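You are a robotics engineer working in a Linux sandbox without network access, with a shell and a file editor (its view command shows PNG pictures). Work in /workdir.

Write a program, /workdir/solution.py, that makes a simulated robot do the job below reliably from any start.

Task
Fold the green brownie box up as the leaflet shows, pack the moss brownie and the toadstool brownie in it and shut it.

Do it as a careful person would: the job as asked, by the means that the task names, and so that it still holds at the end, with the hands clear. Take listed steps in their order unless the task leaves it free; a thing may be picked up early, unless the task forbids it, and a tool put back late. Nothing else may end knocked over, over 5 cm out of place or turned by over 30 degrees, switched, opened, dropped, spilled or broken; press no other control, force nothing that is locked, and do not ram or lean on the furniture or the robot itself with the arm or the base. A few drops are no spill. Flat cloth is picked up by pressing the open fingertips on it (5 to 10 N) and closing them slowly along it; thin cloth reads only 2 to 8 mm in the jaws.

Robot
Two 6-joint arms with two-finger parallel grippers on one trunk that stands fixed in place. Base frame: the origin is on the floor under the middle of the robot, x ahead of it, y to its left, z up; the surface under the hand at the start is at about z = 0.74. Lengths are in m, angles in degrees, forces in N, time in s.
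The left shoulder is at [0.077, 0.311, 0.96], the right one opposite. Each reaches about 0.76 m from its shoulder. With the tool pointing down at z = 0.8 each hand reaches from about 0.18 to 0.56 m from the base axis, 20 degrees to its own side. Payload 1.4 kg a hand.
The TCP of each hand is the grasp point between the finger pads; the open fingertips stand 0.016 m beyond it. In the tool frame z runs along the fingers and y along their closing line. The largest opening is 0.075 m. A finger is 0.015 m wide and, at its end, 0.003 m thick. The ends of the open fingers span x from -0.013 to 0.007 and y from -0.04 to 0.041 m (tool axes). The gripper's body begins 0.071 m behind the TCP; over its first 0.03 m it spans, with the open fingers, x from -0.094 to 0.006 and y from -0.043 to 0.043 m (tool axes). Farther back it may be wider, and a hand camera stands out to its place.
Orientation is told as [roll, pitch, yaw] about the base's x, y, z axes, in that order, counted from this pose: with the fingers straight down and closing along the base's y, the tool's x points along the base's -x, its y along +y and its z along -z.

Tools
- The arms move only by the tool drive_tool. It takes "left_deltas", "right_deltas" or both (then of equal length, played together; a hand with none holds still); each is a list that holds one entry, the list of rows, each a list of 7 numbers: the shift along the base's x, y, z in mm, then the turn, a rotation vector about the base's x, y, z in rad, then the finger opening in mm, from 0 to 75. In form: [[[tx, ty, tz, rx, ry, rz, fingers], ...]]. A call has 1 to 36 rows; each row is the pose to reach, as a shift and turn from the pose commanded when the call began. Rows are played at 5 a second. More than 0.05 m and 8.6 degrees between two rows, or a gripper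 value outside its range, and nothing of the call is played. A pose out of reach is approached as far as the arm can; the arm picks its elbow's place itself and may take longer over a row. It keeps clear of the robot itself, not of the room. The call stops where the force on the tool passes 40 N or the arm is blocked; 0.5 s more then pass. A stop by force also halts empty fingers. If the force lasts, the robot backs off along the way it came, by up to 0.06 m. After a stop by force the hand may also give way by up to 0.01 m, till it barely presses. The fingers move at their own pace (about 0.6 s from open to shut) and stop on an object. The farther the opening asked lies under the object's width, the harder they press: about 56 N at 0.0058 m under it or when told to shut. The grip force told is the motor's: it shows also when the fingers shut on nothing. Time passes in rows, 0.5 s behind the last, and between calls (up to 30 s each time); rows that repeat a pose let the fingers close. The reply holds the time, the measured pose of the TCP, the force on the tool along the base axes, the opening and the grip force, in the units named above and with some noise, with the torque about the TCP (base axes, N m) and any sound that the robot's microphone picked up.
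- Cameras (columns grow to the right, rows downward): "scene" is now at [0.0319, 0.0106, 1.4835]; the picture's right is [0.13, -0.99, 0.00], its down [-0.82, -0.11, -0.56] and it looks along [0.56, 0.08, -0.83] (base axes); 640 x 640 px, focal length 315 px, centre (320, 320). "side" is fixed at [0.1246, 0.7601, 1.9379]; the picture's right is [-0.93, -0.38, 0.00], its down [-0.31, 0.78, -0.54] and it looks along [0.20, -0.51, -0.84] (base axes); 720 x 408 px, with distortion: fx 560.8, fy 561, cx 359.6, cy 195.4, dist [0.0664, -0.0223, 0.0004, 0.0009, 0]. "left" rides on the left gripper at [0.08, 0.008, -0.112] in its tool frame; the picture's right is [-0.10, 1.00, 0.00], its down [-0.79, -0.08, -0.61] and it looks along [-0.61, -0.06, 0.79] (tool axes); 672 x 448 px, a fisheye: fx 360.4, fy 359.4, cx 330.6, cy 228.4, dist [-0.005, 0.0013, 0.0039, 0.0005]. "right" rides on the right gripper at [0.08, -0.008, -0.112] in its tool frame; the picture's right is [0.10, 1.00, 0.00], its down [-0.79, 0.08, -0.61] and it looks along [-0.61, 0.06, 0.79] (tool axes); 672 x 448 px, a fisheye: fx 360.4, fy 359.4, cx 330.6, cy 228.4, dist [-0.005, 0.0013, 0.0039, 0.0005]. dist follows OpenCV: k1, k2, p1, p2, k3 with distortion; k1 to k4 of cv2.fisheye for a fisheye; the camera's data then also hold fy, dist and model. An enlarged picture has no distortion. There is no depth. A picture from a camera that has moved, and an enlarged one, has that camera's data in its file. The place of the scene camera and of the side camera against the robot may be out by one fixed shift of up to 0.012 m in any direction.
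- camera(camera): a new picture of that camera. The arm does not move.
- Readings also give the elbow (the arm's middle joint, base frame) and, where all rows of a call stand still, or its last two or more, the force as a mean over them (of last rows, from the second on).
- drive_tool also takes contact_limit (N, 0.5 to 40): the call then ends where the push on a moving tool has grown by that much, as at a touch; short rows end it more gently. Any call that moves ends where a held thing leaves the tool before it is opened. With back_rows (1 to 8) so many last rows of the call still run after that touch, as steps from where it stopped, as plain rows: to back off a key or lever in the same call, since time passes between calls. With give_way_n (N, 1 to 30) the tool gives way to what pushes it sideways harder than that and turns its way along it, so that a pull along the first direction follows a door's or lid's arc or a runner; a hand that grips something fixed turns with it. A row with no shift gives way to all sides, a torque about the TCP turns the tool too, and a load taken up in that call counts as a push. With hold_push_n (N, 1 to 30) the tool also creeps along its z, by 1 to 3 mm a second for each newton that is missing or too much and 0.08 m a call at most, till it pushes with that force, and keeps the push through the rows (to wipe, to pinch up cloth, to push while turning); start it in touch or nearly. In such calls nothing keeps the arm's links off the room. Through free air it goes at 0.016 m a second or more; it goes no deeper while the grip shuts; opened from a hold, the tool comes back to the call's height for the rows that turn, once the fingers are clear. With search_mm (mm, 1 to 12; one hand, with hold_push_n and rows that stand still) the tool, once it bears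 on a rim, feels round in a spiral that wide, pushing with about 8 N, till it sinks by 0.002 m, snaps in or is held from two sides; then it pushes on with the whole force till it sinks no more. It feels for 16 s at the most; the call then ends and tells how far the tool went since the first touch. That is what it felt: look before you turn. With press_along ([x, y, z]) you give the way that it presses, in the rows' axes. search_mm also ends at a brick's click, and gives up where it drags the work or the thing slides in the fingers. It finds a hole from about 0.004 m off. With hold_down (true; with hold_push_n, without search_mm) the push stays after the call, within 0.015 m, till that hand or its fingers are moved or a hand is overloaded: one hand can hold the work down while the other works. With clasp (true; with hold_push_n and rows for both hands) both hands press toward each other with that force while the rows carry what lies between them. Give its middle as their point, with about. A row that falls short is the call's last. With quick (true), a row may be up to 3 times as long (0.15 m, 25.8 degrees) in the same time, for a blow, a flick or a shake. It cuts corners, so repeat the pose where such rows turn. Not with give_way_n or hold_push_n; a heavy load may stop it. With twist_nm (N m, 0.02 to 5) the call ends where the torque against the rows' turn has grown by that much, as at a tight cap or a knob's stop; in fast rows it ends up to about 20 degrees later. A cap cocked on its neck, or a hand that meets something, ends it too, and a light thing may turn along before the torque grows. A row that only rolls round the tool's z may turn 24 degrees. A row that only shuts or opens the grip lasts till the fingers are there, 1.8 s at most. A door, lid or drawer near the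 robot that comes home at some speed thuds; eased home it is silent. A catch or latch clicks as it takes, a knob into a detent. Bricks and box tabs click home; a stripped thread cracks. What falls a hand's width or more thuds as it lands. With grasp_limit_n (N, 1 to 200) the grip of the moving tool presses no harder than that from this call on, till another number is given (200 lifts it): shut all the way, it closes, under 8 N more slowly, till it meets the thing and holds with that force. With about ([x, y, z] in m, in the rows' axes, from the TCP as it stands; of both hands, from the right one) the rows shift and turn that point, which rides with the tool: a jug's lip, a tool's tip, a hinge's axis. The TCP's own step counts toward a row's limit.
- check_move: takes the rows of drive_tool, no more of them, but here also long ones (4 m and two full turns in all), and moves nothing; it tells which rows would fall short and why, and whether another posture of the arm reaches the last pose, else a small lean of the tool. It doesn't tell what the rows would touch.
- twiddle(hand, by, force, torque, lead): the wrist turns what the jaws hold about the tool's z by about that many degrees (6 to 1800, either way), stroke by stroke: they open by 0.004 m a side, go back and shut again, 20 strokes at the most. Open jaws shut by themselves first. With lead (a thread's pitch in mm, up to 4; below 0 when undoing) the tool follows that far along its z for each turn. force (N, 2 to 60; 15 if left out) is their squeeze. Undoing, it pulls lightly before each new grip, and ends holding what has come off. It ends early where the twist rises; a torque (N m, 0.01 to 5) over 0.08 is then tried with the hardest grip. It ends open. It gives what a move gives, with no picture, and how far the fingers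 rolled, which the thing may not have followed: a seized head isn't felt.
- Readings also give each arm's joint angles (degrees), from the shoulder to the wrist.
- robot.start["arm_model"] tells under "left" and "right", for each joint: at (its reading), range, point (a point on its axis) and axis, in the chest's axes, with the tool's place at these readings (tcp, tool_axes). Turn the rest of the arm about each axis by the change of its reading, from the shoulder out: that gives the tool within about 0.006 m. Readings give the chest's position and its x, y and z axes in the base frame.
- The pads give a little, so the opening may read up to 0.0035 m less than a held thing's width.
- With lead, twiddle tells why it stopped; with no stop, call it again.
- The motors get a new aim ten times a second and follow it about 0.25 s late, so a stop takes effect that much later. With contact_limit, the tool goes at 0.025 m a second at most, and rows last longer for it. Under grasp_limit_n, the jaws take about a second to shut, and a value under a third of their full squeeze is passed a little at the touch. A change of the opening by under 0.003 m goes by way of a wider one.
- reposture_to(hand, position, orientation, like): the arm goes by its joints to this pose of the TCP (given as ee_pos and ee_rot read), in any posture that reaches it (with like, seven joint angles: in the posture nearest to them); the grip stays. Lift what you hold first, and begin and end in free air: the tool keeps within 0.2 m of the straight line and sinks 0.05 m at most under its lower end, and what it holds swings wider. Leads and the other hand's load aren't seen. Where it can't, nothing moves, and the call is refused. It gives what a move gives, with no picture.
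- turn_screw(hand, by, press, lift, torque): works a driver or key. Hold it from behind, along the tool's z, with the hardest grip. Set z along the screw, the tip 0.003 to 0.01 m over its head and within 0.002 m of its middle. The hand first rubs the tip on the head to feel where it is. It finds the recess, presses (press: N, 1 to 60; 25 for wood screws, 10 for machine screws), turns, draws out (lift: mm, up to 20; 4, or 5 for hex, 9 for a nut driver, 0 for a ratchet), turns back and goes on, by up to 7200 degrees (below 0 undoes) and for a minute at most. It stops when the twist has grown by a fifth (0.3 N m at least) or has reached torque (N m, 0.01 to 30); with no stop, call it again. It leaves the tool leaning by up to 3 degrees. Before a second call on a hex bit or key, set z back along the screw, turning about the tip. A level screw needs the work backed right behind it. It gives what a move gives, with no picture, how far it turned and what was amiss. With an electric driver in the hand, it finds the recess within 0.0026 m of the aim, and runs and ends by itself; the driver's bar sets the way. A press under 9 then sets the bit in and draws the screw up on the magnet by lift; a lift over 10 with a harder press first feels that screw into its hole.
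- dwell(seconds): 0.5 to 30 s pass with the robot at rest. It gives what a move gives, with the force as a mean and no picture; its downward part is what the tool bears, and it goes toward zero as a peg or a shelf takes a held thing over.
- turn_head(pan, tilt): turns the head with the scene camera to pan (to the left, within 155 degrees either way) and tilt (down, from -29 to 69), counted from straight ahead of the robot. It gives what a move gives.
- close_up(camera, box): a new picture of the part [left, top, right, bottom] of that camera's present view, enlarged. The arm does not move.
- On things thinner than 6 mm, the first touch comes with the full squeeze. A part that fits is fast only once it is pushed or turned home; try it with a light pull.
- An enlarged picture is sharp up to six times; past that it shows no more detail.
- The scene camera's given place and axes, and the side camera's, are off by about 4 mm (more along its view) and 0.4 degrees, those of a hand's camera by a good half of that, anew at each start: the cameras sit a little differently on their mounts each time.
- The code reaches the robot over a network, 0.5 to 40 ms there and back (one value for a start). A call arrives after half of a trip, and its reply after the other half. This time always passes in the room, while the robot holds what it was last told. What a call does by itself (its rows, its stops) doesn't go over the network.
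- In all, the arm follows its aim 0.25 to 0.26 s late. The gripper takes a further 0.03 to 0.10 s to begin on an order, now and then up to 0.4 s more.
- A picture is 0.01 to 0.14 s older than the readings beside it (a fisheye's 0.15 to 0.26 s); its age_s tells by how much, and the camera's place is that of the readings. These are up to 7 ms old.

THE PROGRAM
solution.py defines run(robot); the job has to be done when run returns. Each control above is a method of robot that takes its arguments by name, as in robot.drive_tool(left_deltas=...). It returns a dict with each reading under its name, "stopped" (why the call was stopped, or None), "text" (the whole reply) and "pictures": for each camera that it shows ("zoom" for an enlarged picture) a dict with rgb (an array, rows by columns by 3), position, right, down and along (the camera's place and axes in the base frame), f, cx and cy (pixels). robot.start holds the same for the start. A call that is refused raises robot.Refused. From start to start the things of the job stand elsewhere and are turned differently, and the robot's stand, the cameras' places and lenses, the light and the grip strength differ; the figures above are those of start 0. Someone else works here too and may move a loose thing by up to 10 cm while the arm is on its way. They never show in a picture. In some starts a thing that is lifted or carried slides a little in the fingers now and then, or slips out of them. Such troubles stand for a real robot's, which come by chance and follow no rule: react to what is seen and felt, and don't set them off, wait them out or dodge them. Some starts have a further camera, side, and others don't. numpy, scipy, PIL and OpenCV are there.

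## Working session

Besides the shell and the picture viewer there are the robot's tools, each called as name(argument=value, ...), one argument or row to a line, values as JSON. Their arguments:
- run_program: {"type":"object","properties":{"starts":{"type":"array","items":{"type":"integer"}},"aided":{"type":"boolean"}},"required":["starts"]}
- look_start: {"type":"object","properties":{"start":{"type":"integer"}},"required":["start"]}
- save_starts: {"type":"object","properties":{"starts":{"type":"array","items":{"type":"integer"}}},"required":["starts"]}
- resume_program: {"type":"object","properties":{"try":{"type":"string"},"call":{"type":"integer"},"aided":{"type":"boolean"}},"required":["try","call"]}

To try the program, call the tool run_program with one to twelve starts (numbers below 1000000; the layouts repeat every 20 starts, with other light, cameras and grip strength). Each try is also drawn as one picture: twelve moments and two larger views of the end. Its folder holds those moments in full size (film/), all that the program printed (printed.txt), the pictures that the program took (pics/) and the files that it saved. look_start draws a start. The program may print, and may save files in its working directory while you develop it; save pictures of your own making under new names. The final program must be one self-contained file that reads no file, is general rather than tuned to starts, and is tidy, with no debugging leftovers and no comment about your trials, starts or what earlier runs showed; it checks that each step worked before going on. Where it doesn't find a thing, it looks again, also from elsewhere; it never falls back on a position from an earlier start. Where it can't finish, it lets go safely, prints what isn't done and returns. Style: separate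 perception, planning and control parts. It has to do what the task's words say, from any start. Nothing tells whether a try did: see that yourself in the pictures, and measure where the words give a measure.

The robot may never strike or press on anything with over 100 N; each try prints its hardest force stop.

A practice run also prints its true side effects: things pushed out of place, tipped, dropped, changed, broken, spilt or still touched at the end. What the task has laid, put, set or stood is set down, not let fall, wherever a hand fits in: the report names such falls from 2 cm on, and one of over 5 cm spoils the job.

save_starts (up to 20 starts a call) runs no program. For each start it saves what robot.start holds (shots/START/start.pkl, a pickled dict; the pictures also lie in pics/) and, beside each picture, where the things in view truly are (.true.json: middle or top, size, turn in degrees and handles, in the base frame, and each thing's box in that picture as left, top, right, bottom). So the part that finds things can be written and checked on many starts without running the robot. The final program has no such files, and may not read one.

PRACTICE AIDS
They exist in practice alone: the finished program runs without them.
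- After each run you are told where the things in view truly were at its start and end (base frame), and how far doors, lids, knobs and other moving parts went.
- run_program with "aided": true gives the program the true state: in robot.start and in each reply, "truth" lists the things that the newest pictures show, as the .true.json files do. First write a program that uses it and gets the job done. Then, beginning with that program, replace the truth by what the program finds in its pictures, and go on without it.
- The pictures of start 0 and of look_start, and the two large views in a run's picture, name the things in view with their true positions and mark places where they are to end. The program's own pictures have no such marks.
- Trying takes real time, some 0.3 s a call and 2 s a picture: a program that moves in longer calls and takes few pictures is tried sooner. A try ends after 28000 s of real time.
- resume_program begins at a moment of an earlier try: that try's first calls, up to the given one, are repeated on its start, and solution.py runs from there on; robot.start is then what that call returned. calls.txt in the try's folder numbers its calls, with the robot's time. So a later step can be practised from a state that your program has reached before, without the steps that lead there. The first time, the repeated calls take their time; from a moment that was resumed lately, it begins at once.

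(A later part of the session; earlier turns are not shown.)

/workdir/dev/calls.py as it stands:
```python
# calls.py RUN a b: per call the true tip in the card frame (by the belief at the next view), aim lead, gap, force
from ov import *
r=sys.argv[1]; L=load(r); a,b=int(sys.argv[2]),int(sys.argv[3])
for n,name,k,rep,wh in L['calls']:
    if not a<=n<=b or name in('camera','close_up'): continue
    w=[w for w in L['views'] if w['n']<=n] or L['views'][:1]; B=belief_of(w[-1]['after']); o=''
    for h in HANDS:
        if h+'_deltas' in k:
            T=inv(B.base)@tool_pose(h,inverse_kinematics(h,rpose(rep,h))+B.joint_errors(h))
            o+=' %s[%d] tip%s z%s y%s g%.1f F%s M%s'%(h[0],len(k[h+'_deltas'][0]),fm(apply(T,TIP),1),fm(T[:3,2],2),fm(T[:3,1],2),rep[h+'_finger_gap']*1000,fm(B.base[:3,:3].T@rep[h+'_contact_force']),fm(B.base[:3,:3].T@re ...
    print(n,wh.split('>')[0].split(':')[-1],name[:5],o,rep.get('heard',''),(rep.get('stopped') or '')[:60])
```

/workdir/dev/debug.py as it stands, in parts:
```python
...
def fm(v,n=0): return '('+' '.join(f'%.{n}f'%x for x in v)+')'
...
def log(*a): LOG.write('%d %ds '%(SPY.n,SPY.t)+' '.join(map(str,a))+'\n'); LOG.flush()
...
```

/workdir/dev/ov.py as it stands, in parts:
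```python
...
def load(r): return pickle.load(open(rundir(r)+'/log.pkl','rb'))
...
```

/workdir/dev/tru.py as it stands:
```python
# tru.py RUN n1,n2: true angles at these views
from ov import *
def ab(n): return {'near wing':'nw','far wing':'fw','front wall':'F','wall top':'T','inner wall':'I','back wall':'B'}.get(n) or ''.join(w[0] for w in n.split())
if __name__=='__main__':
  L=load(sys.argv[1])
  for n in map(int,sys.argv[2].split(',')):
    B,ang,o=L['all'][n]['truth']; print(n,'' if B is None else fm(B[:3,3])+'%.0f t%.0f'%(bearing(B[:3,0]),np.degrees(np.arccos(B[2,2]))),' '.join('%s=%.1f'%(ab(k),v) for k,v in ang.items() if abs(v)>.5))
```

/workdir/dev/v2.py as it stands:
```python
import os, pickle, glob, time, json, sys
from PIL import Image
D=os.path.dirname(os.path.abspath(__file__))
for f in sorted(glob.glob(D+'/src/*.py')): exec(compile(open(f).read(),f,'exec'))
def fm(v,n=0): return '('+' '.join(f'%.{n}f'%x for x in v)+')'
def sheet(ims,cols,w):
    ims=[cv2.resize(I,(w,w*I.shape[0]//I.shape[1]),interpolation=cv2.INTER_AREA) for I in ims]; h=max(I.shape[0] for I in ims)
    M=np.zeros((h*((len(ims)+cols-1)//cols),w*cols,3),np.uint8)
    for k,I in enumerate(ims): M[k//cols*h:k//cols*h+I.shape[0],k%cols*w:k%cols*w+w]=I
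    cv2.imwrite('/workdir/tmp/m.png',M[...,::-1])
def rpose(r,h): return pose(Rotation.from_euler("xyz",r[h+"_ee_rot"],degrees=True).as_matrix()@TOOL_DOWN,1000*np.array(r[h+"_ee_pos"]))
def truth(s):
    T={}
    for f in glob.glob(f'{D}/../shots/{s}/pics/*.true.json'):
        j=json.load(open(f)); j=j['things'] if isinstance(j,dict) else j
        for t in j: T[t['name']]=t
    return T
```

```bash
cd /workdir/dev && cat > t21.py <<'E'
# t21.py RUN..: true angles about the roll
from ov import *
from tru import ab
for r in sys.argv[1:]:
    L=load(r); print(r); k=0
    for w in L['views']:
        wh=w['where']
        if w['camera']=='scene' and ('raise_wall' in wh or wh.startswith('roll_wall') ) or (w['camera']=='left' and 'raise_wall' in wh and 'approach' in wh):
            B,ang,o=w['truth']; k+=1
            if k<=3: print('  ',w['n'],' '.join('%s=%.1f'%(ab(k),v) for k,v in ang.items() if abs(v)>.5))
E
python3 t21.py 056_start{123,124,130,132,135,136,137,139,145,133,140}
```

```text
056_start123
   189 ns=91.9 nbe=91.0 nfe=89.2 fbe=88.7 F=-0.8 fs=90.6 ffe=89.3
   199 I=4.2 ns=89.9 nbe=90.7 T=4.7 F=89.1 nfe=89.6 ffe=89.6 fbe=88.7 fs=90.6
   207 T=97.0 I=49.7 F=90.4 ns=90.0 ffe=90.0 nbe=90.7 nfe=90.0 fs=90.6 fbe=88.7
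056_start124
   187 ns=91.3 nbe=90.5 nfe=88.8 fbe=87.9 F=-1.0 fs=89.7 ffe=88.9
   197 I=4.4 ns=89.7 nbe=90.3 T=4.9 F=88.0 nfe=89.5 ffe=89.5 fbe=87.9 fs=89.7
   205 T=96.7 I=50.1 F=90.4 ns=90.0 ffe=90.0 nbe=90.3 nfe=90.0 fs=90.0 fbe=87.9
056_start130
   202 ns=91.3 nbe=90.5 nfe=88.8 fbe=88.9 F=-0.8 fs=89.5 ffe=89.5
   212 I=4.3 ns=89.9 nbe=90.3 T=4.8 F=87.1 nfe=89.4 ffe=89.5 fbe=88.9 fs=89.5
   219 I=56.3 F=90.3 T=97.5 ffe=89.9 ns=90.0 nbe=90.3 nfe=89.9 fs=90.0 fbe=88.9
056_start132
   200 ns=90.4 nbe=90.7 nfe=89.2 fbe=88.9 fs=90.6 ffe=89.5
   210 I=4.4 ns=89.4 nbe=90.5 T=4.9 F=89.6 nfe=89.6 ffe=89.7 fbe=88.9 fs=90.6
   218 T=96.8 I=50.3 F=90.4 ns=89.9 ffe=90.0 nbe=90.5 nfe=90.0 fs=90.5 fbe=88.9
056_start135
   185 ns=91.1 nbe=90.5 nfe=89.2 fbe=88.9 F=-1.0 fs=90.6 ffe=89.0
   195 I=4.1 ns=90.0 nbe=90.3 T=4.6 F=86.2 nfe=89.4 ffe=89.4 fbe=88.9 fs=90.6
   202 I=50.0 T=98.0 F=90.4 ns=90.1 ffe=90.0 nbe=90.2 nfe=90.0 fs=90.6 fbe=88.9
056_start136
   237 ns=91.6 nbe=90.4 nfe=89.0 fbe=89.0 F=-0.8 fs=90.7 ffe=89.5
   247 I=4.2 ns=89.5 nbe=90.1 T=4.7 F=87.4 nfe=89.4 ffe=89.5 fbe=89.0 fs=90.7
   255 I=51.3 T=96.2 F=90.1 ffe=89.8 ns=89.9 nbe=90.1 nfe=90.6 fs=90.7 fbe=89.0
056_start137
   214 ns=91.2 nbe=91.1 nfe=89.3 fbe=88.5 fs=90.3 ffe=89.5
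   224 I=4.1 ns=89.8 nbe=90.9 T=4.6 F=89.3 nfe=89.6 ffe=89.6 fbe=88.5 fs=90.3
   232 T=97.5 I=47.8 F=90.4 ns=90.0 ffe=90.0 nbe=90.9 nfe=90.0 fs=90.3 fbe=88.5
056_start139
   192 ns=86.3 nbe=87.6 nfe=89.2 fbe=88.2 fs=89.6 ffe=89.2
   202 I=4.4 ns=89.8 nbe=87.6 T=4.9 F=89.0 nfe=89.6 ffe=89.6 fbe=88.2 fs=89.6
   211 I=48.3 T=96.7 F=90.3 ffe=90.0 ns=90.0 nbe=87.6 nfe=89.9 fs=90.0 fbe=88.2
056_start145
   220 ns=90.8 nbe=90.5 nfe=88.8 F=-0.6 fbe=87.6 fs=89.0 ffe=88.9 nw=0.6
   230 I=4.5 ns=89.5 nbe=90.2 T=5.0 F=90.3 nfe=89.9 ffe=89.9 fbe=87.6 fs=89.0 nw=0.6
   239 I=56.5 F=90.4 T=97.1 ffe=90.0 ns=90.1 nbe=90.2 nfe=90.0 fs=90.0 fbe=87.6 nw=0.6
056_start133
   316 ns=91.9 nbe=90.8 nfe=89.6 fbe=83.3 fs=90.1 ffe=84.0 nw=0.6
   326 I=4.7 ns=92.0 nbe=90.7 T=5.7 F=90.4 nfe=90.0 ffe=90.0 fbe=83.1 fs=88.1 nw=0.6
   335 I=82.5 F=90.0 T=67.8 ns=91.4 ffe=89.6 nbe=90.7 nfe=90.0 fs=88.2 fbe=83.1 nw=0.6
056_start140
   201 ns=91.9 nbe=91.8 nfe=89.3 fbe=87.0 F=-0.7 fs=90.3 ffe=89.3
   211 I=4.4 ns=86.1 nbe=91.6 T=5.3 F=90.4 nfe=90.0 ffe=90.0 fbe=86.9 fs=90.3
   219 I=93.7 T=55.8 F=89.6 ns=86.4 ffe=89.6 nbe=91.6 nfe=91.0 fs=90.1 fbe=86.9
```

```bash
cd /workdir/dev && python3 calls.py 056_start133 317 339 | cut -c1-260; echo; python3 calls.py 056_start140 202 223 | cut -c1-260;  echo; python3 calls.py 056_start123 190 211 | cut -c1-260
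```

```text
317 1467 drive  r[3] tip(-81.5 -24.1 29.0) z(-0.06 0.59 -0.81) y(-1.00 -0.02 0.06) g36.3 F(1 -2 2) M(-0.09 0.04 0.06)  
318 1467 drive  r[3] tip(-79.2 -23.6 28.9) z(-0.05 0.59 -0.81) y(-1.00 -0.02 0.05) g2.2 F(-0 -1 3) M(-0.12 -0.20 -0.06)  
319 1467 drive  l[5] tip(-24.2 220.8 19.6) z(0.31 -0.71 -0.64) y(0.30 0.71 -0.64) g0.0 F(-4 3 5) M(0.03 0.07 -0.09) r[5] tip(-73.1 -33.8 36.4) z(-0.07 0.70 -0.71) y(-1.00 -0.06 0.05) g2.1 F(-4 2 3) M(-0.32 -0.18 -0.07)  
320 1467 drive  l[4] tip(-25.2 189.3 20.2) z(0.31 -0.71 -0.64) y(0.30 0.71 -0.64) g0.0 F(-5 4 4) M(-0.08 -0.09 -0.11)  
321 1467 drive  r[8] tip(-75.0 -28.1 26.9) z(-0.05 0.58 -0.81) y(-1.00 -0.04 0.04) g2.1 F(3 -6 19) M(0.42 0.01 0.27)  
322 1467 drive  l[24] tip(-8.3 66.8 115.9) z(0.28 -0.72 -0.63) y(0.30 0.69 -0.65) g0.0 F(-7 7 -0) M(-0.09 -0.07 -0.09)  
323 1467 drive  l[13] tip(-4.9 179.0 107.4) z(0.28 -0.71 -0.65) y(0.31 0.70 -0.64) g0.0 F(7 -3 -3) M(0.12 0.06 0.10) r[13] tip(-72.0 90.6 29.5) z(-0.04 0.59 -0.80) y(-1.00 -0.01 0.04) g2.1 F(-5 -4 4) M(0.36 -0.04 0.03)  
324 1467 drive  r[5] tip(-72.0 88.3 28.2) z(-0.05 0.59 -0.80) y(-1.00 -0.02 0.04) g2.2 F(-4 -1 16) M(-0.15 -0.27 -0.24)  
325 1467 dwell   
329 1469 drive  l[19] tip(15.7 52.6 41.0) z(0.40 -0.30 -0.87) y(0.12 0.95 -0.28) g45.8 F(6 -6 -0) M(0.01 0.07 0.09)  stopped in row 19 (left hand): the held thing left the tool;
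330 1469 drive  l[1] tip(12.4 51.3 38.1) z(0.41 -0.29 -0.87) y(0.12 0.96 -0.26) g41.4 F(-2 7 6) M(-0.02 -0.06 0.01) r[1] tip(-72.5 -24.3 28.4) z(-0.05 0.59 -0.80) y(-1.00 -0.02 0.04) g2.2 F(1 -1 12) M(0.11 -0.34 -0.13)  
331 1474 drive  l[5] tip(16.6 58.0 33.3) z(0.43 -0.16 -0.89) y(0.06 0.99 -0.14) g31.6 F(5 -5 2) M(0.02 -0.01 0.12)  stopped in row 5 (left hand): the held thing left the tool; 
332 1474 drive  l[1] tip(13.8 56.5 31.3) z(0.43 -0.14 -0.89) y(0.06 0.99 -0.12) g29.0 F(-4 10 3) M(-0.07 -0.04 -0.08) r[1] tip(-72.3 -24.1 28.4) z(-0.05 0.59 -0.80) y(-1.00 -0.02 0.04) g2.2 F(2 -1 12) M(0.20 -0.24 -0.08)  
333 1480 dwell   
336 1481 drive  l[5] tip(2.0 64.1 37.0) z(0.35 -0.03 -0.93) y(-0.00 1.00 -0.03) g27.2 F(-5 6 1) M(-0.07 -0.04 -0.08)  
337 1482 drive  r[4] tip(-72.3 -21.9 30.1) z(-0.04 0.60 -0.80) y(-1.00 -0.02 0.04) g2.2 F(-1 -0 1) M(-0.01 -0.30 -0.14)  
338 1483 drive  r[2] tip(-72.4 -22.0 30.0) z(-0.04 0.60 -0.80) y(-1.00 -0.02 0.04) g24.2 F(-1 -1 1) M(0.07 0.04 0.06)  
339 1484 drive  r[4] tip(-68.5 -71.5 101.0) z(-0.01 0.58 -0.81) y(-1.00 0.01 0.02) g24.2 F(-0 2 -4) M(-0.09 -0.07 -0.09)  

202 1467 drive  r[3] tip(-71.5 -25.1 38.8) z(-0.01 0.58 -0.81) y(-1.00 -0.04 -0.02) g36.3 F(-0 -3 3) M(-0.14 0.05 0.07)  
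203 1467 drive  r[3] tip(-70.6 -24.0 38.5) z(-0.00 0.58 -0.81) y(-1.00 -0.03 -0.02) g2.0 F(1 -4 3) M(-0.02 0.03 0.09)  
204 1467 drive  l[5] tip(-25.6 221.5 17.8) z(0.30 -0.71 -0.64) y(0.31 0.71 -0.64) g0.0 F(2 0 4) M(0.03 0.04 -0.04) r[5] tip(-72.2 -31.5 45.1) z(-0.00 0.70 -0.71) y(-1.00 -0.07 -0.06) g2.0 F(-3 4 1) M(-0.25 -0.00 -0.10)  
205 1467 drive  l[4] tip(-18.5 192.3 20.1) z(0.32 -0.70 -0.64) y(0.30 0.71 -0.64) g0.0 F(-5 5 4) M(-0.04 0.01 -0.03)  
206 1467 drive  r[9] tip(-69.0 -28.1 39.6) z(0.00 0.56 -0.83) y(-1.00 -0.07 -0.05) g2.0 F(4 -3 7) M(0.64 0.09 0.16)  
207 1467 drive  l[24] tip(-11.7 64.1 118.7) z(0.28 -0.72 -0.63) y(0.30 0.69 -0.65) g0.0 F(-7 7 1) M(-0.09 -0.08 -0.09)  
208 1467 drive  l[13] tip(-2.4 182.1 108.2) z(0.30 -0.70 -0.64) y(0.28 0.71 -0.65) g0.0 F(7 -3 -2) M(0.11 0.08 0.13) r[13] tip(-61.7 86.3 38.5) z(-0.01 0.58 -0.81) y(-0.99 -0.10 -0.06) g2.0 F(-3 -5 6) M(0.50 0.10 0.12)  
209 1467 drive  r[5] tip(-60.6 85.8 38.2) z(-0.01 0.58 -0.82) y(-0.99 -0.12 -0.07) g2.0 F(0 -1 10) M(0.51 0.13 -0.22)  
210 1467 dwell   
214 1469 drive  l[19] tip(8.5 50.5 39.1) z(0.40 -0.27 -0.88) y(0.11 0.96 -0.25) g40.9 F(-2 5 6) M(-0.01 -0.02 -0.03)  
215 1474 drive  l[5] tip(12.5 56.7 35.8) z(0.42 -0.13 -0.90) y(0.05 0.99 -0.12) g31.7 F(5 -7 1) M(0.06 -0.07 0.11)  stopped in row 5 (left hand): the held thing left the tool; 
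216 1474 drive  l[1] tip(9.2 55.7 34.0) z(0.42 -0.13 -0.90) y(0.05 0.99 -0.12) g27.7 F(-5 10 5) M(-0.09 -0.07 -0.02) r[1] tip(-75.2 -25.8 37.8) z(0.05 0.58 -0.81) y(-1.00 -0.00 -0.07) g2.0 F(-1 -2 11) M(0.26 0.19 0.04)  
217 1480 dwell   
220 1481 drive  l[5] tip(5.0 62.5 38.6) z(0.36 -0.04 -0.93) y(-0.01 1.00 -0.05) g23.8 F(-4 9 0) M(-0.04 -0.10 -0.03)  
221 1482 drive  r[4] tip(-75.2 -22.9 39.9) z(0.04 0.58 -0.81) y(-1.00 -0.01 -0.06) g2.0 F(0 -0 3) M(-0.15 -0.06 0.09)  
222 1483 drive  r[2] tip(-75.4 -23.0 39.8) z(0.04 0.58 -0.81) y(-1.00 -0.01 -0.06) g24.1 F(0 -2 0) M(0.13 -0.02 0.04)  
223 1484 drive  r[4] tip(-70.7 -71.4 104.0) z(0.00 0.59 -0.81) y(-1.00 0.00 -0.00) g24.1 F(-1 1 -4) M(-0.09 -0.10 -0.09)  

190 1467 drive  r[3] tip(-71.2 -24.2 36.4) z(-0.01 0.59 -0.81) y(-1.00 -0.00 0.01) g36.3 F(1 -0 3) M(-0.13 0.04 0.02)  
191 1467 drive  r[3] tip(-70.0 -24.0 36.7) z(-0.00 0.59 -0.81) y(-1.00 0.00 0.00) g2.1 F(2 -1 4) M(-0.24 0.05 0.02)  
192 1467 drive  l[5] tip(-24.4 220.3 20.4) z(0.30 -0.71 -0.64) y(0.30 0.71 -0.64) g0.0 F(1 0 4) M(0.01 0.07 -0.09) r[5] tip(-70.5 -33.7 44.2) z(-0.00 0.71 -0.71) y(-1.00 0.01 0.01) g2.1 F(-4 3 2) M(-0.29 0.02 -0.07)  
193 1467 drive  l[4] tip(-25.0 188.8 20.8) z(0.30 -0.71 -0.63) y(0.31 0.70 -0.64) g0.0 F(-4 4 5) M(0.04 0.06 -0.09)  
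194 1467 drive  r[8] tip(-69.4 -25.2 35.9) z(0.00 0.58 -0.81) y(-1.00 0.00 -0.00) g2.1 F(5 -2 8) M(-0.09 0.08 0.03)  
195 1467 drive  l[24] tip(-8.3 65.1 117.2) z(0.28 -0.72 -0.64) y(0.30 0.70 -0.65) g0.0 F(-7 8 1) M(-0.05 -0.09 -0.10)  
196 1467 drive  l[13] tip(-0.3 183.3 111.0) z(0.32 -0.69 -0.64) y(0.26 0.72 -0.65) g0.0 F(8 -3 -3) M(0.11 0.08 0.09) r[13] tip(-57.5 88.9 37.6) z(-0.03 0.59 -0.81) y(-1.00 -0.05 0.00) g2.1 F(-5 -6 6) M(0.28 0.10 0.11)  
197 1467 drive  r[5] tip(-57.5 88.0 36.7) z(-0.03 0.58 -0.81) y(-1.00 -0.05 0.00) g2.1 F(0 -1 12) M(0.26 0.16 0.01)  
198 1467 dwell   
202 1469 drive  l[20] tip(10.3 49.9 39.7) z(0.40 -0.28 -0.87) y(0.12 0.96 -0.25) g42.0 F(-7 9 6) M(-0.05 -0.07 -0.12)  
203 1474 drive  l[5] tip(15.1 57.6 36.4) z(0.43 -0.13 -0.89) y(0.05 0.99 -0.12) g30.9 F(6 -7 0) M(0.02 0.05 0.05)  stopped in row 5 (left hand): the held thing left the tool; 
204 1474 drive  l[1] tip(12.0 55.7 33.7) z(0.42 -0.13 -0.90) y(0.05 0.99 -0.12) g27.0 F(-5 9 6) M(0.02 0.00 -0.11) r[1] tip(-73.9 -24.9 35.9) z(0.00 0.58 -0.81) y(-1.00 0.00 -0.00) g2.1 F(1 -2 12) M(0.25 0.27 -0.09)  
205 1480 dwell   
208 1481 drive  l[5] tip(7.8 63.2 38.0) z(0.37 -0.05 -0.93) y(-0.01 1.00 -0.05) g24.0 F(-5 9 0) M(-0.07 -0.08 -0.07)  
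209 1482 drive  r[4] tip(-73.9 -21.7 38.6) z(-0.01 0.59 -0.81) y(-1.00 -0.01 0.00) g2.1 F(-1 -2 5) M(-0.23 -0.01 0.15)  
210 1483 drive  r[2] tip(-73.8 -22.2 38.8) z(-0.01 0.59 -0.81) y(-1.00 -0.01 0.00) g24.0 F(0 -0 -1) M(0.06 0.04 0.02)  
211 1484 drive  r[4] tip(-71.2 -73.1 99.6) z(-0.01 0.58 -0.81) y(-1.00 0.00 0.01) g24.0 F(0 2 -4) M(-0.12 -0.05 -0.13)  
```

```bash
cd /workdir/dev && sed -i 's/if k<=3:/if k<=int(os.environ.get("K",3)):/' t21.py && K=30 python3 t21.py 056_start{133,140} | cut -c1-150; grep -E '==|!!|stopped| NO |OTHER|jaws' ../runs/056_start133/log.txt | head -60 | cut -c1-200
```

```text
056_start133
   316 ns=91.9 nbe=90.8 nfe=89.6 fbe=83.3 fs=90.1 ffe=84.0 nw=0.6
   326 I=4.7 ns=92.0 nbe=90.7 T=5.7 F=90.4 nfe=90.0 ffe=90.0 fbe=83.1 fs=88.1 nw=0.6
   335 I=82.5 F=90.0 T=67.8 ns=91.4 ffe=89.6 nbe=90.7 nfe=90.0 fs=88.2 fbe=83.1 nw=0.6
   379 T=39.0 I=69.3 F=51.6 ns=91.3 nbe=89.7 ffe=86.7 nfe=89.5 fbe=82.3 fs=89.1 nw=0.6
   389 T=39.1 I=69.6 F=90.4 ns=91.8 nbe=89.7 ffe=90.0 nfe=90.0 fs=88.9 fbe=82.3 nw=0.6
   396 I=100.1 F=90.4 T=52.9 ns=91.4 nfe=90.0 ffe=90.0 nbe=89.7 fs=88.9 fbe=82.3 nw=0.6
   440 T=39.0 I=70.7 F=51.8 ns=91.3 nbe=89.4 ffe=86.9 nfe=89.4 fbe=82.0 fs=89.4 nw=0.6
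   450 T=38.8 I=70.5 ns=91.8 F=90.4 nbe=89.4 ffe=90.0 nfe=90.1 fs=89.2 fbe=82.0 nw=0.6
   457 I=101.9 F=90.4 T=52.9 ns=91.4 nfe=90.0 ffe=90.0 nbe=89.4 fs=89.2 fbe=82.0 nw=0.6
   501 T=39.0 I=71.1 F=51.8 ns=91.4 nbe=89.1 ffe=86.9 nfe=89.4 fbe=81.7 fs=89.4 nw=0.6
   511 T=38.8 I=71.0 ns=91.8 F=90.4 nbe=89.1 ffe=90.0 nfe=90.0 fs=89.2 fbe=81.7 nw=0.7
   518 I=100.0 F=90.3 T=52.3 ns=91.5 ffe=89.9 nfe=90.0 nbe=89.1 fs=89.2 fbe=81.7 nw=0.7
   562 T=39.0 I=71.4 F=51.8 ns=91.4 nbe=89.0 ffe=87.0 nfe=89.4 fbe=81.6 fs=89.5 nw=0.7
   572 T=38.7 I=71.3 ns=91.8 F=90.4 nbe=89.0 ffe=90.0 nfe=90.1 fs=89.3 fbe=81.6 nw=0.8
   579 I=100.4 F=90.2 T=52.6 ns=91.4 nfe=90.0 ffe=89.8 nbe=88.9 fs=89.3 fbe=81.6 nw=0.8
   623 T=39.0 I=71.4 F=51.8 ns=91.3 nbe=88.8 ffe=87.0 nfe=89.4 fbe=81.5 fs=89.5 nw=0.7
   633 T=38.8 I=71.3 ns=91.8 F=90.4 nbe=88.8 ffe=90.0 nfe=90.0 fs=89.3 fbe=81.5 nw=0.8
   640 I=99.5 F=90.4 T=51.1 ns=91.4 ffe=90.0 nfe=90.1 nbe=88.8 fs=89.3 fbe=81.5 nw=0.8
   684 T=38.5 I=71.7 F=51.8 ns=91.3 nbe=88.7 ffe=87.0 nfe=89.5 fbe=81.4 fs=89.5 nw=0.8
   694 T=38.5 I=71.6 F=90.1 ns=91.5 nbe=88.7 nfe=90.0 ffe=89.7 fs=89.3 fbe=81.4 nw=0.8
   701 I=100.5 F=90.4 T=52.5 ns=91.4 nfe=90.0 ffe=90.0 nbe=88.7 fs=89.3 fbe=81.4 nw=0.8
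   745 T=39.0 I=71.6 F=51.8 ns=91.4 nbe=88.5 ffe=87.0 nfe=89.4 fbe=81.2 fs=89.5 nw=0.8
   755 T=38.8 I=71.4 F=90.3 ns=90.7 nbe=88.5 nfe=90.0 ffe=89.9 fs=89.3 fbe=81.2 nw=0.8
   762 I=103.1 F=90.2 T=53.3 ns=90.8 nfe=89.8 ffe=89.8 nbe=88.5 fs=89.3 fbe=81.2 nw=0.8
056_start140
   201 ns=91.9 nbe=91.8 nfe=89.3 fbe=87.0 F=-0.7 fs=90.3 ffe=89.3
   211 I=4.4 ns=86.1 nbe=91.6 T=5.3 F=90.4 nfe=90.0 ffe=90.0 fbe=86.9 fs=90.3
   219 I=93.7 T=55.8 F=89.6 ns=86.4 ffe=89.6 nbe=91.6 nfe=91.0 fs=90.1 fbe=86.9
   263 T=32.6 I=71.9 F=51.8 ns=91.4 nbe=90.8 ffe=88.9 nfe=89.3 fbe=86.6 fs=90.2
   273 T=32.6 I=72.1 ns=92.0 F=90.4 nbe=90.8 ffe=90.0 nfe=90.0 fs=90.2 fbe=86.6
   280 I=106.3 F=90.4 T=47.7 nfe=90.0 ns=91.5 nbe=90.8 ffe=90.0 fs=90.2 fbe=86.6
   324 T=32.6 I=72.6 F=51.8 ns=91.4 nbe=90.6 ffe=89.0 nfe=89.3 fbe=86.5 fs=90.4
   334 T=32.5 I=72.7 ns=92.0 F=90.4 nbe=90.6 nfe=90.0 ffe=90.0 fs=90.4 fbe=86.4 nw=0.6
   341 I=106.6 F=90.4 T=47.8 ns=91.5 nfe=90.0 ffe=90.0 nbe=90.6 fs=90.4 fbe=86.4 nw=0.6
   385 T=32.4 I=73.0 F=51.8 ns=91.4 nbe=90.4 ffe=89.0 nfe=89.3 fbe=86.3 fs=90.6
   395 T=32.3 I=72.9 ns=91.9 F=90.4 nbe=90.4 ffe=90.0 nfe=90.0 fs=90.5 fbe=86.3 nw=0.7
   402 I=105.4 F=90.4 T=47.2 ns=91.5 ffe=90.0 nfe=90.0 nbe=90.4 fs=90.5 fbe=86.3 nw=0.6
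   446 T=32.6 I=73.2 F=51.9 ns=91.4 nbe=90.2 ffe=89.0 nfe=89.2 fbe=86.2 fs=90.8 nw=0.6
   456 T=32.6 I=73.3 ns=91.9 F=90.4 nbe=90.2 ffe=90.0 nfe=90.1 fs=90.8 fbe=86.2 nw=0.7
   463 I=104.9 F=90.4 T=45.8 ns=91.5 ffe=90.0 nbe=90.2 nfe=90.0 fs=90.7 fbe=86.2 nw=0.7
   507 T=32.6 I=73.2 F=51.9 ns=91.4 nbe=90.1 ffe=89.0 nfe=89.2 fbe=86.1 fs=90.9 nw=0.7
   517 T=32.5 I=73.1 ns=92.0 F=90.4 nbe=90.1 ffe=90.0 nfe=90.0 fs=90.9 fbe=86.0 nw=0.7
   524 I=105.1 F=90.4 T=46.3 ns=91.5 ffe=90.0 nfe=90.1 nbe=90.1 fs=90.9 fbe=86.0 nw=0.7
   568 T=32.5 I=73.2 F=51.9 ns=91.4 nbe=90.0 ffe=89.1 nfe=89.2 fbe=86.0 fs=91.1 nw=0.7
   578 T=32.5 I=73.2 ns=92.0 F=90.4 nbe=89.9 ffe=90.0 nfe=90.1 fs=91.1 fbe=86.0 nw=0.7
   585 T=44.2 I=101.9 F=90.4 ns=91.5 ffe=90.0 nbe=89.9 nfe=90.2 fs=91.1 fbe=85.9 nw=0.7
   629 T=32.4 I=73.3 F=51.9 ns=91.4 nbe=89.9 ffe=89.1 nfe=89.2 fbe=85.9 fs=91.2 nw=0.7
   639 T=32.4 I=73.2 ns=92.0 F=90.4 nbe=89.9 ffe=90.0 nfe=90.1 fs=91.2 fbe=85.9 nw=0.7
   646 I=104.4 F=90.4 T=45.6 ns=91.5 ffe=90.0 nbe=89.9 nfe=90.0 fs=91.2 fbe=85.9 nw=0.7
0 0s == find the card
8 4s == loosen the near side
32 41s   jaws right 74.8->67.6 (51,20)
34 44s   jaws right 50.4->74.3 (75,None)
38 47s == loosen the near side
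52 67s   jaws right 74.8->63.8 (51,20)
54 70s   jaws right 57.5->74.3 (75,None)
58 73s == loosen the far side
73 97s  #73 R NO 188*0.62 (376 -218)-3 mv0 err(-6 -1 1)-0.4 t0/0 
74 97s  #73 R NO 188*0.61 (376 -218)-3 mv0 err(-6 -1 1)-0.4 t0/0 
84 112s   jaws right 74.6->71.1 (51,20)
86 115s   jaws right 51.9->74.2 (75,None)
90 118s == loosen the far side
103 137s   jaws right 74.8->69.3 (51,20)
105 141s   jaws right 50.3->74.2 (75,None)
109 143s == loosen the far side
122 163s   jaws right 74.6->66.6 (51,20)
123 164s   stopped stopped in row 6 (right hand): the force on the tool passed its limit at 40 N (the readings are from after the stop); the commanded pose is now the me
123 164s !! <run_path>.Stumble: stopped in row 6 (right hand): the force on the tool passed its limit at 40 N (the readings are from after the stop); the commanded pose is now the measured one ['loose
125 168s   jaws right 51.5->66.5 (66,None)
128 172s   jaws left 75.0->75.0 (90,None)
135 179s == loosen the far side
152 204s   jaws right 74.6->72.7 (51,20)
154 207s   jaws right 52.1->74.1 (75,None)
158 210s == fold the far side up
186 262s == fold the near side up
215 311s == fold the near front ear in
229 338s   jaws right 43.7->2.2 (0,30)
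233 356s   jaws right 2.2->24.4 (24,None)
236 358s == fold the far front ear in
241 368s   jaws right 44.2->2.2 (0,30)
245 385s   jaws right 2.7->23.7 (24,None)
248 388s  #248 R NO 155*0.06 (378 -225)-3 mv0 err(-35 11 -0)-10.3 t0/0 fs=96~9/85 ffe=-44~9/77
248 388s   rivals -133 [-131] OTHER
249 388s  #249 S NO 355*0.10 (378 -225)-3 mv0 err(-35 11 -0)-10.3 t0/0 fs=88~3/85 ffe=88~6/77
249 388s  #248 R NO 181*0.13 (378 -225)-3 mv0 err(-35 11 -0)-10.3 t0/0 fs=88~3/85 ffe=88~6/77
251 388s == fold the far front ear in
278 429s   jaws right 44.4->2.2 (0,30)
282 447s   jaws right 2.4->24.4 (24,None)
285 449s == fold the far back ear in
290 459s   jaws right 44.4->2.2 (0,30)
294 477s   jaws right 2.4->24.4 (24,None)
297 479s == fold the near back ear in
302 489s   jaws right 44.4->2.2 (0,30)
306 507s   jaws right 2.2->24.4 (24,None)
309 509s == roll the front wall over
318 523s   jaws right 36.3->2.2 (0,200)
329 545s   stopped stopped in row 19 (left hand): the held thing left the tool; the commanded pose is now the measured one
331 548s   stopped stopped in row 5 (left hand): the held thing left the tool; the commanded pose is now the measured one
338 556s   jaws right 2.2->24.2 (24,None)
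339 557s == click its tabs home
346 569s   jaws left 28.6->8.4 (0,200)
349 573s   jaws left 8.4->8.8 (0,20)
350 574s   jaws left 8.8->9.0 (0,8)
351 576s   jaws left 9.0->9.2 (0,5)
354 580s   jaws left 30.0->8.4 (0,200)
357 584s   jaws left 8.4->8.7 (0,20)
358 586s   jaws left 8.7->9.0 (0,8)
359 587s   jaws left 9.0->9.1 (0,5)
361 591s !! <run_path>.Stumble: the tabs didn't click ['click_wall:1543']
```

```bash
cd /workdir/dev && sed -n 1,120p src/a_geometry.py
```

```text
"""Folds the green brownie box, packs the two brownies in it and shuts it.

Lengths are in millimetres and angles in degrees; a pose is a 4 x 4 matrix in the robot's base frame. The card's own
frame lies under the middle of its base, with y toward the front wall and x toward the side that is far from the robot.
The parts: geometry, the models of arm and card, perception, planning, control, and the job itself.
"""
import copy
import re
from collections import Counter
from contextlib import suppress
from functools import partial

import cv2
import numpy as np
from scipy.ndimage import gaussian_filter1d
from scipy.spatial import ConvexHull
from scipy.spatial.transform import Rotation


class Stumble(Exception):
    """A move or a step didn't come out as it should."""


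# ====================================================== geometry ======================================================

X, Y, Z = np.eye(3)


def turn(axis, degrees):
    x, y, z = np.asarray(axis, float) / np.linalg.norm(axis)
    K = np.array([[0, -z, y], [z, 0, -x], [-y, x, 0]])
    return np.eye(3) + np.sin(np.radians(degrees)) * K + (1 - np.cos(np.radians(degrees))) * K @ K


def rotvec(R):
    return Rotation.from_matrix(R).as_rotvec()


def unit(degrees):
    return np.array([np.cos(np.radians(degrees)), np.sin(np.radians(degrees))])


def pose(R=np.eye(3), p=(0, 0, 0)):
    T = np.eye(4)
    T[:3, :3], T[:3, 3] = R, p
    return T


def shift(x, y, z):
    return pose(p=(x, y, z))


def twist(change, point=np.zeros(3)):
    """A shift (the first three numbers) and a turn about the point (the last three)."""
    R = Rotation.from_rotvec(change[3:], degrees=True).as_matrix()
    return pose(R, change[:3] + point - R @ point)


def about(point, axis, degrees):
    R = turn(axis, degrees)
    return pose(R, np.asarray(point, float) - R @ np.asarray(point, float))


def inv(T):
    return pose(T[:3, :3].T, -T[:3, :3].T @ T[:3, 3])


def apply(T, points):
    return np.asarray(points, float) @ T[:3, :3].T + T[:3, 3]


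def blend(A, B, s):
    w = rotvec(B[:3, :3] @ A[:3, :3].T)
    return pose(Rotation.from_rotvec(w * s).as_matrix() @ A[:3, :3], A[:3, 3] + (B[:3, 3] - A[:3, 3]) * s)


def apart(A, B):
    return np.linalg.norm(A[:3, 3] - B[:3, 3]), np.degrees(np.linalg.norm(rotvec(B[:3, :3] @ A[:3, :3].T)))


def bearing(vector):
    return np.degrees(np.arctan2(vector[1], vector[0]))


def block(xs, ys, zs):
    return np.array([(x, y, z) for x in xs for y in ys for z in zs], float)


def rod(a, b, radius):
    a, b = np.asarray(a, float), np.asarray(b, float)
    ring = radius * unit(np.arange(0, 360, 45)).T @ np.linalg.svd((b - a)[None])[2][1:]
    return np.vstack([a + (b - a) * s + ring for s in np.linspace(0, 1, 4)])


# ================================================== model of the arms =================================================

HANDS = ("left", "right")
OTHER = {"left": "right", "right": "left"}
TOOL_DOWN = np.diag([-1.0, 1.0, -1.0])
TIP = np.array([0.0, 0.0, 16.0])
SHOULDER = {"left": np.array([60.0, 300.0, 960.0]), "right": np.array([60.0, -300.0, 960.0])}
UPPER_ARM, FOREARM, FOREARM_BEND, WRIST_LINK = 264.0, 252.2, np.arctan2(60, 245), 74.0
WRIST_IN_TOOL = np.array([-44.0, 0.0, -166.3])
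FINGER = [(16, -6, 3), (-6, -24, 8), (-28, -50, 14), (-55, -94, 20), (-71, -94, 20)]  # z, back edge's x, thickness
FINGER_END = np.array([(-20.6, 0.2, -4), (-2.9, 0.2, 16), (5, 1.2, 16), (5, 3.3, 16), (5.8, 6.4, -4)])  # as its camera sees it
PLATFORM_EDGE, PLATFORM_LEVELS = 168.0, (800.0, 893.0)  # the slab that the arms stand on


def inverse_kinematics(hand, T):
    across, along = T[:3, 0], T[:3, 2]
    wrist = apply(T, WRIST_IN_TOOL) - SHOULDER[hand]
    yaw = np.arctan2(wrist[1], wrist[0])
    out, side = np.array([np.cos(yaw), np.sin(yaw), 0]), np.array([-np.sin(yaw), np.cos(yaw), 0])
    pitch = np.arctan2(-along @ out, -along[2])
    r, z = wrist @ out - 20 + WRIST_LINK * np.sin(pitch), wrist[2] + WRIST_LINK * np.cos(pitch)
    span = np.hypot(r, z)
    cosine = (UPPER_ARM ** 2 + span ** 2 - FOREARM ** 2) / (2 * UPPER_ARM * span)
    lift = np.arctan2(r, z) - np.arccos(np.clip(cosine, -1, 1))
    fore = np.arctan2(UPPER_ARM * np.cos(lift) - z, r - UPPER_ARM * np.sin(lift)) + FOREARM_BEND
    rest = np.sin(pitch) * Z - np.cos(pitch) * out
```

```bash
cd /workdir/dev && cat > t22.py <<'E'
# t22.py RUN a b: per call the joint lags by the program's own aim is not known here; prints joints, cuts
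from ov import *
r=sys.argv[1]; L=load(r); a,b=int(sys.argv[2]),int(sys.argv[3]); h=sys.argv[4]
for n,name,k,rep,wh in L['calls']:
    if a<=n<=b and name=='drive_tool':
        print(n,wh[-40:],fm(rep[h+'_joint angles'],1),[ (x,rep[x][:150]) for x in rep if 'reach' in x],(rep.get('stopped') or '')[:50])
E
python3 t22.py 056_start140 196 222 right; cat t20.py; for r in 123 124 128 130 132 133 135 136 137 139 140 145; do python3 - $r <<'E'
import sys,pickle,glob
L=pickle.load(open(f'/workdir/runs/056_start{sys.argv[1]}/log.pkl','rb'))
print(sys.argv[1],[(n,wh.split('>')[0],[rep[x][:90] for x in rep if 'reach' in x]) for n,name,k,rep,wh in L['calls'] if any('reach' in x for x in rep)][:5])
E
done
```

```text
196 _wall:1467>raise_wall:1495>approach:1276 (-4.1 6.1 0.0 135.3 40.2 54.5 -94.3) [] 
199 _wall:1467>raise_wall:1496>approach:1276 (-4.1 6.2 0.0 135.4 39.7 54.4 -94.4) [] 
202 roll_wall:1467>raise_wall:1497 (-3.4 13.3 0.0 139.6 27.1 54.1 -93.8) [] 
203 oll_wall:1467>raise_wall:1498>grasp:1304 (-3.2 13.2 0.0 139.7 26.4 53.9 -93.1) [] 
204 roll_wall:1467>raise_wall:1501 (-11.2 15.8 0.0 138.5 32.3 45.4 -106.8) [] 
205 roll_wall:1467>raise_wall:1502 (-11.4 15.8 0.0 138.5 32.4 45.4 -106.9) [] 
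206 roll_wall:1467>raise_wall:1503 (-3.0 12.2 0.0 140.0 26.7 55.6 -95.5) [] 
207 roll_wall:1467>raise_wall:1505 (-3.0 12.2 0.0 140.1 26.6 55.6 -94.9) [] 
208 roll_wall:1467>raise_wall:1507 (20.3 16.5 0.0 136.1 11.6 57.8 -69.4) [] 
209 roll_wall:1467>raise_wall:1509 (20.3 16.5 0.0 136.3 11.6 57.8 -71.2) [] 
214 roll_wall:1469 (20.2 16.6 0.0 136.3 11.5 57.9 -71.2) [] 
215 roll_wall:1474 (20.2 16.5 0.0 136.2 11.4 57.6 -70.9) [] stopped in row 5 (left hand): the held thing left 
216 roll_wall:1474 (20.1 16.6 0.0 136.3 11.4 57.9 -70.4) [] 
220 roll_wall:1481 (20.1 16.6 0.0 136.2 11.5 57.9 -70.3) [] 
221 roll_wall:1482 (20.2 16.4 0.0 136.2 11.4 57.6 -70.4) [] 
222 roll_wall:1483 (20.2 16.4 0.0 136.2 11.4 57.6 -70.4) [] 
from ov import *
def lags(r):
    L=load(r); aim={}; out=[]
    for n,name,k,rep,wh in L['calls']:
        if 'left_ee_pos' not in rep: continue
        rd={h:rpose(rep,h) for h in HANDS}
        if not aim:
            st=pickle.load(open(f'{D}/../shots/%d/start.pkl'%(int(r.split('start')[1])%20),'rb')); aim={h:None for h in HANDS}
            aim=dict(L['states'][min(L['states'])]['arms']['aim']) if L['states'] else None
        cut=rep.get('stopped') or next((rep[a] for a in rep if 'out of reach' in a),None)
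        for h in HANDS:
            if h+'_deltas' in k:
                d=k[h+'_deltas'][0][-1]; aim[h]=pose(Rotation.from_rotvec(d[3:6]).as_matrix()@aim[h][:3,:3],aim[h][:3,3]+d[:3])
            if cut and (rep.get('stopped') or h+'_deltas' in k): aim[h]=rd[h]
        for h in HANDS:
            q=inverse_kinematics(h,rd[h]); lag=inverse_kinematics(h,aim[h])-q; _,piv,ax=arm_chain(h,q)
            tau=-(np.cross(ax,rd[h][:3,3]-piv)@np.array(rep[h+'_contact_force'])/1000+ax@np.array(rep[h+'_moment']))
            out.append((n,h,q,lag,tau/Arms.STIFFNESS,cut,h+'_deltas' in k,wh))
    return out
if __name__=='__main__':
  for r in sys.argv[1:]:
    O=lags(r)
    for h in HANDS:
        A=np.array([o[3] for o in O if o[1]==h and o[6]]); B=np.array([o[4] for o in O if o[1]==h and o[6]]); s=''
        for j in range(6):
            c=np.polyfit(B[:,j],A[:,j],1); s+=' %.2f%+.2f~%.2f'%(*c,np.std(A[:,j]-np.polyval(c,B[:,j])))
        print(r,h,s)
123 []
124 []
128 []
130 []
132 []
133 []
135 []
136 []
137 [(15, 'loosen_side:1375', ["row 4 (row 4: the arm would meet the robot's body; short by 0.004 m and 2.0 degrees)"]), (16, 'loosen_side:1375', ["row 1 (row 1: the arm would meet the robot's body; short by 0.004 m and 2.0 degrees)"]), (17, 'loosen_side:1375', ["row 1 (row 1: the arm would meet the robot's body; short by 0.014 m and 1.0 degrees)"])]
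139 []
140 [(166, 'fold_ear:1458', ["row 1 (row 1: the arm can't take that pose from this posture; short by 0.0 m and 3.0 degre"])]
145 []
```

```bash
cd /workdir/dev && python3 tru.py 056_start128 150,154,166,168 2>&1 | tail -4; python3 calls.py 056_start128 151 158 | cut -c1-200;  python3 calls.py 056_start123 147 152 | cut -c1-200; sed -n 1,80p ../runs/056_start128/log.txt | grep -A8 -E '== fold the (far side|near front)' | cut -c1-180; python3 ov.py 056_start128 154,166,168 3 520
```

```text
  File "/workdir/dev/tru.py", line 7, in <module>
    B,ang,o=L['all'][n]['truth']; print(n,'' if B is None else fm(B[:3,3])+'%.0f t%.0f'%(bearing(B[:3,0]),np.degrees(np.arccos(B[2,2]))),' '.join('%s=%.1f'%(ab(k),v) for k,v in ang.items() if abs(v)>.5))
            ~~~~~~~~^^^
KeyError: 150
152 1449 drive  r[16] tip(92.2 100.8 79.3) z(0.09 -0.00 -1.00) y(0.99 0.11 0.08) g44.2 F(1 0 2) M(0.01 0.09 0.07)  
153 1449 dwell   
155 1450 drive  r[3] tip(97.8 100.3 46.5) z(0.10 0.00 -1.00) y(0.99 0.10 0.10) g44.2 F(1 1 2) M(-0.01 0.09 0.04)  
156 1451 drive  r[3] tip(89.1 107.6 46.4) z(0.06 0.04 -1.00) y(0.99 0.09 0.06) g6.1 F(-3 1 4) M(-0.08 0.17 -0.14)  
157 1334 drive  r[5] tip(86.7 108.4 47.3) z(0.04 0.05 -1.00) y(0.99 0.09 0.05) g5.4 F(-1 -0 5) M(-0.08 0.16 -0.19)  
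158 1334 drive  r[3] tip(83.3 109.5 48.8) z(0.03 0.06 -1.00) y(1.00 0.08 0.04) g24.6 F(0 0 0) M(0.06 0.10 -0.07)  
147 1449 drive  r[17] tip(92.2 97.9 80.5) z(0.09 -0.01 -1.00) y(1.00 0.03 0.09) g44.4 F(0 1 2) M(0.05 0.09 0.11)  
148 1449 dwell   
150 1450 drive  r[3] tip(95.8 100.0 46.6) z(0.09 -0.00 -1.00) y(0.99 0.03 0.09) g44.4 F(-1 1 3) M(-0.11 0.08 0.05)  
151 1451 drive  r[3] tip(82.8 108.1 47.2) z(0.04 0.05 -1.00) y(1.00 0.02 0.04) g4.2 F(-0 1 7) M(-0.09 0.17 -0.07)  
152 1453 drive  r[24] tip(50.2 34.2 48.5) z(-0.06 -0.01 -1.00) y(-0.88 0.48 0.05) g3.0 F(4 3 7) M(-0.40 -0.19 -0.16)  
77 103s == fold the far side up
78 107s look fold_side:1401>approach:1277 
80 108s  #80 R ok 246*0.78 (376 -219)-6 mv0 err(-11 -3 0)+0.1 t0/0 
81 115s look fold_side:1402>pin:1296>approach:1277 l g0 F(-0 -0 4)
83 116s  #83 L ok 288*0.95 (377 -220)-6 mv1 err(-10 -4 0)-0.1 t0/0 
87 122s look fold_side:1403 l g0 F(-4 4 19)
89 123s  #89 R ok 219*0.78 (378 -221)-6 mv1 err(-9 -4 0)-0.0 t0/0 
96 145s look fold_side:1419 l g0 F(-4 5 20) r g28 F(4 -3 14)
99 146s  #98 R ok 138*0.94 (376 -221)-6 mv2 err(-12 -3 0)+0.0 t0/0 fs=160~1/160 ffe=-55~25/-75 fbe=-75~1/-75
--
130 202s == fold the near front ear in
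131 207s look fold_ear:1438>approach:1277 
133 208s  #133 R ok 264*0.95 (382 -223)-7 mv0 err(-9 -3 1)-0.8 t0/0 
134 213s look fold_ear:1439>pin:1296>approach:1277 l g0 F(0 -0 2)
136 214s  #136 L ok 307*0.91 (381 -223)-7 mv1 err(-10 -3 1)-1.0 t0/0 
140 223s look fold_ear:1449>approach:1277 l g0 F(-3 2 22)
142 224s  #142 R ok 129*0.98 (380 -222)-7 mv2 err(-12 -2 -1)-0.8 t0/0 
144 228s   jaws right 44.2->2.2 (0,30)
148 247s   jaws right 2.2->24.3 (24,None)
```

View /workdir/tmp/m.png

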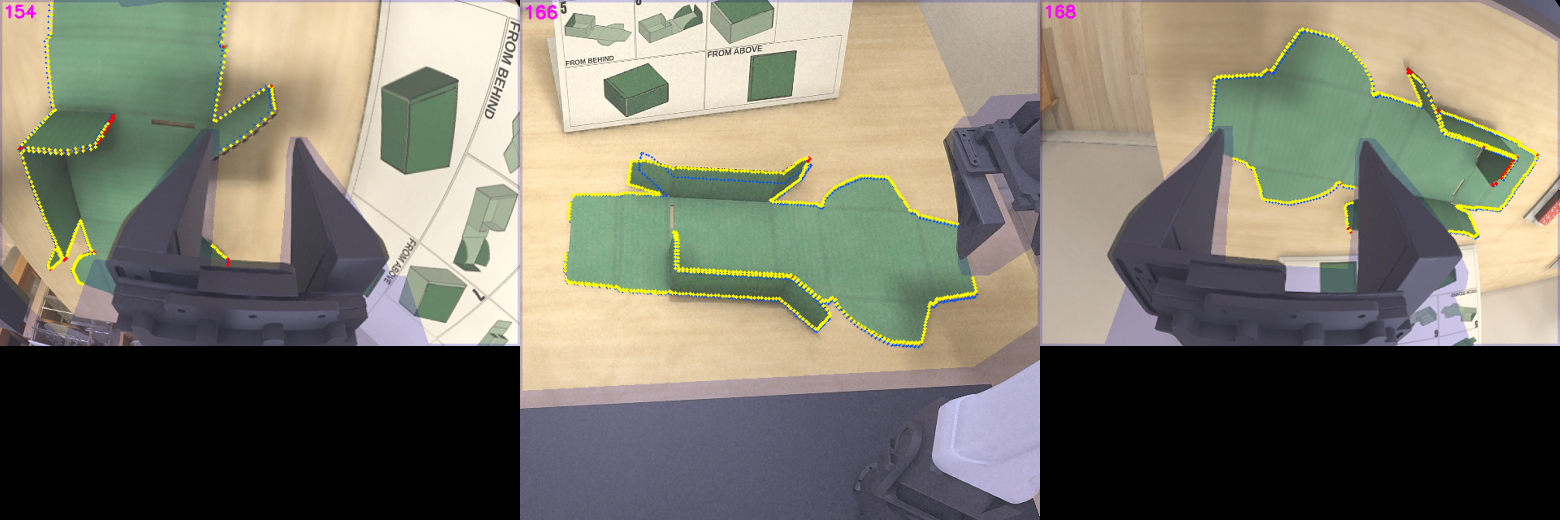

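```bash
cd /workdir/dev && for r in ../runs/05[456]_start*; do echo $(basename $r) $(grep -E '== loosen|jaws right .*\(51,20|=>  ns' $r/log.txt | head -24 | sed -E 's/.*== loosen the (.).*/\1/; s/.*->([0-9.]+) .*/\1/; s/.*=> +//' | grep -v -E 'fe=|be=' | tr '\n' ' '); done
```

```text
054_start102 n 67.0 ns=10 f 70.9 ns=10 fs=9
054_start105 n 67.3 ns=12 f ns=12 f ns=12 f 53.2 ns=12 f 52.4 ns=12 f 52.4 ns=12 f 52.5 ns=12 f 52.4 ns=12 f 52.8
054_start107 n 63.3 ns=10 f 70.7 ns=10 fs=11
054_start109 n 65.2 ns=10 f 69.5 ns=10 f 69.2 ns=11 fs=4 f 68.2 ns=11 fs=13
054_start111 n 67.3 ns=8 f 71.2 ns=9 fs=12
054_start117 n 67.6 ns=6 n 67.0 ns=12 f 72.0 ns=12 fs=9
054_start118 n 67.2 ns=9 f 66.7 ns=9 fs=5 f 69.5 ns=9 fs=13
054_start119 n 67.1 ns=9 f 69.7 ns=9 fs=10
054_start120 n 66.3 ns=7 f 67.2 ns=8 fs=5 f 69.9 ns=8 fs=13
054_start121 n 66.2 ns=9 f 69.6 ns=9 fs=3 f 67.7 ns=9 fs=4 f 68.4 ns=9 fs=10
054_start126 n 66.6 ns=7 f 72.0 ns=8 fs=12
054_start134 n 66.2 ns=10 f ns=10 f ns=10 f ns=10 f 71.7 ns=10 fs=3 f 70.7 ns=10 fs=11
055_start107
055_start120
055_start134
056_start123 n 68.7 ns=12 f 70.8 ns=12 fs=8
056_start124 n 67.7 ns=10 f 70.0 ns=10 fs=12
056_start128 n 69.4 ns=11 f 70.4 ns=12 fs=7
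056_start130 n 66.6 ns=10 f 71.8 ns=10 fs=12
056_start132 n 68.0 ns=10 f 71.1 ns=10 fs=11
056_start133 n 67.6 ns=5 n 63.8 ns=11 f 71.1 ns=11 f 69.3 ns=12 fs=3 f 66.6 ns=12 fs=3 f 72.7 ns=12 fs=7
056_start135 n 66.2 ns=10 f 71.0 ns=10 fs=10
056_start136 n 68.3 ns=8 f 68.0 ns=9 f 67.8 ns=9 fs=6 f 67.8 ns=9 fs=14
056_start137 n n 68.3 ns=10 f 70.9 ns=10 fs=9
056_start139 n 65.7 ns=10 f 71.3 ns=10 fs=10
056_start140 n 67.3 ns=10 f 68.3 ns=10 fs=9
056_start145 n 67.0 ns=10 f 70.1 ns=10 fs=11
```

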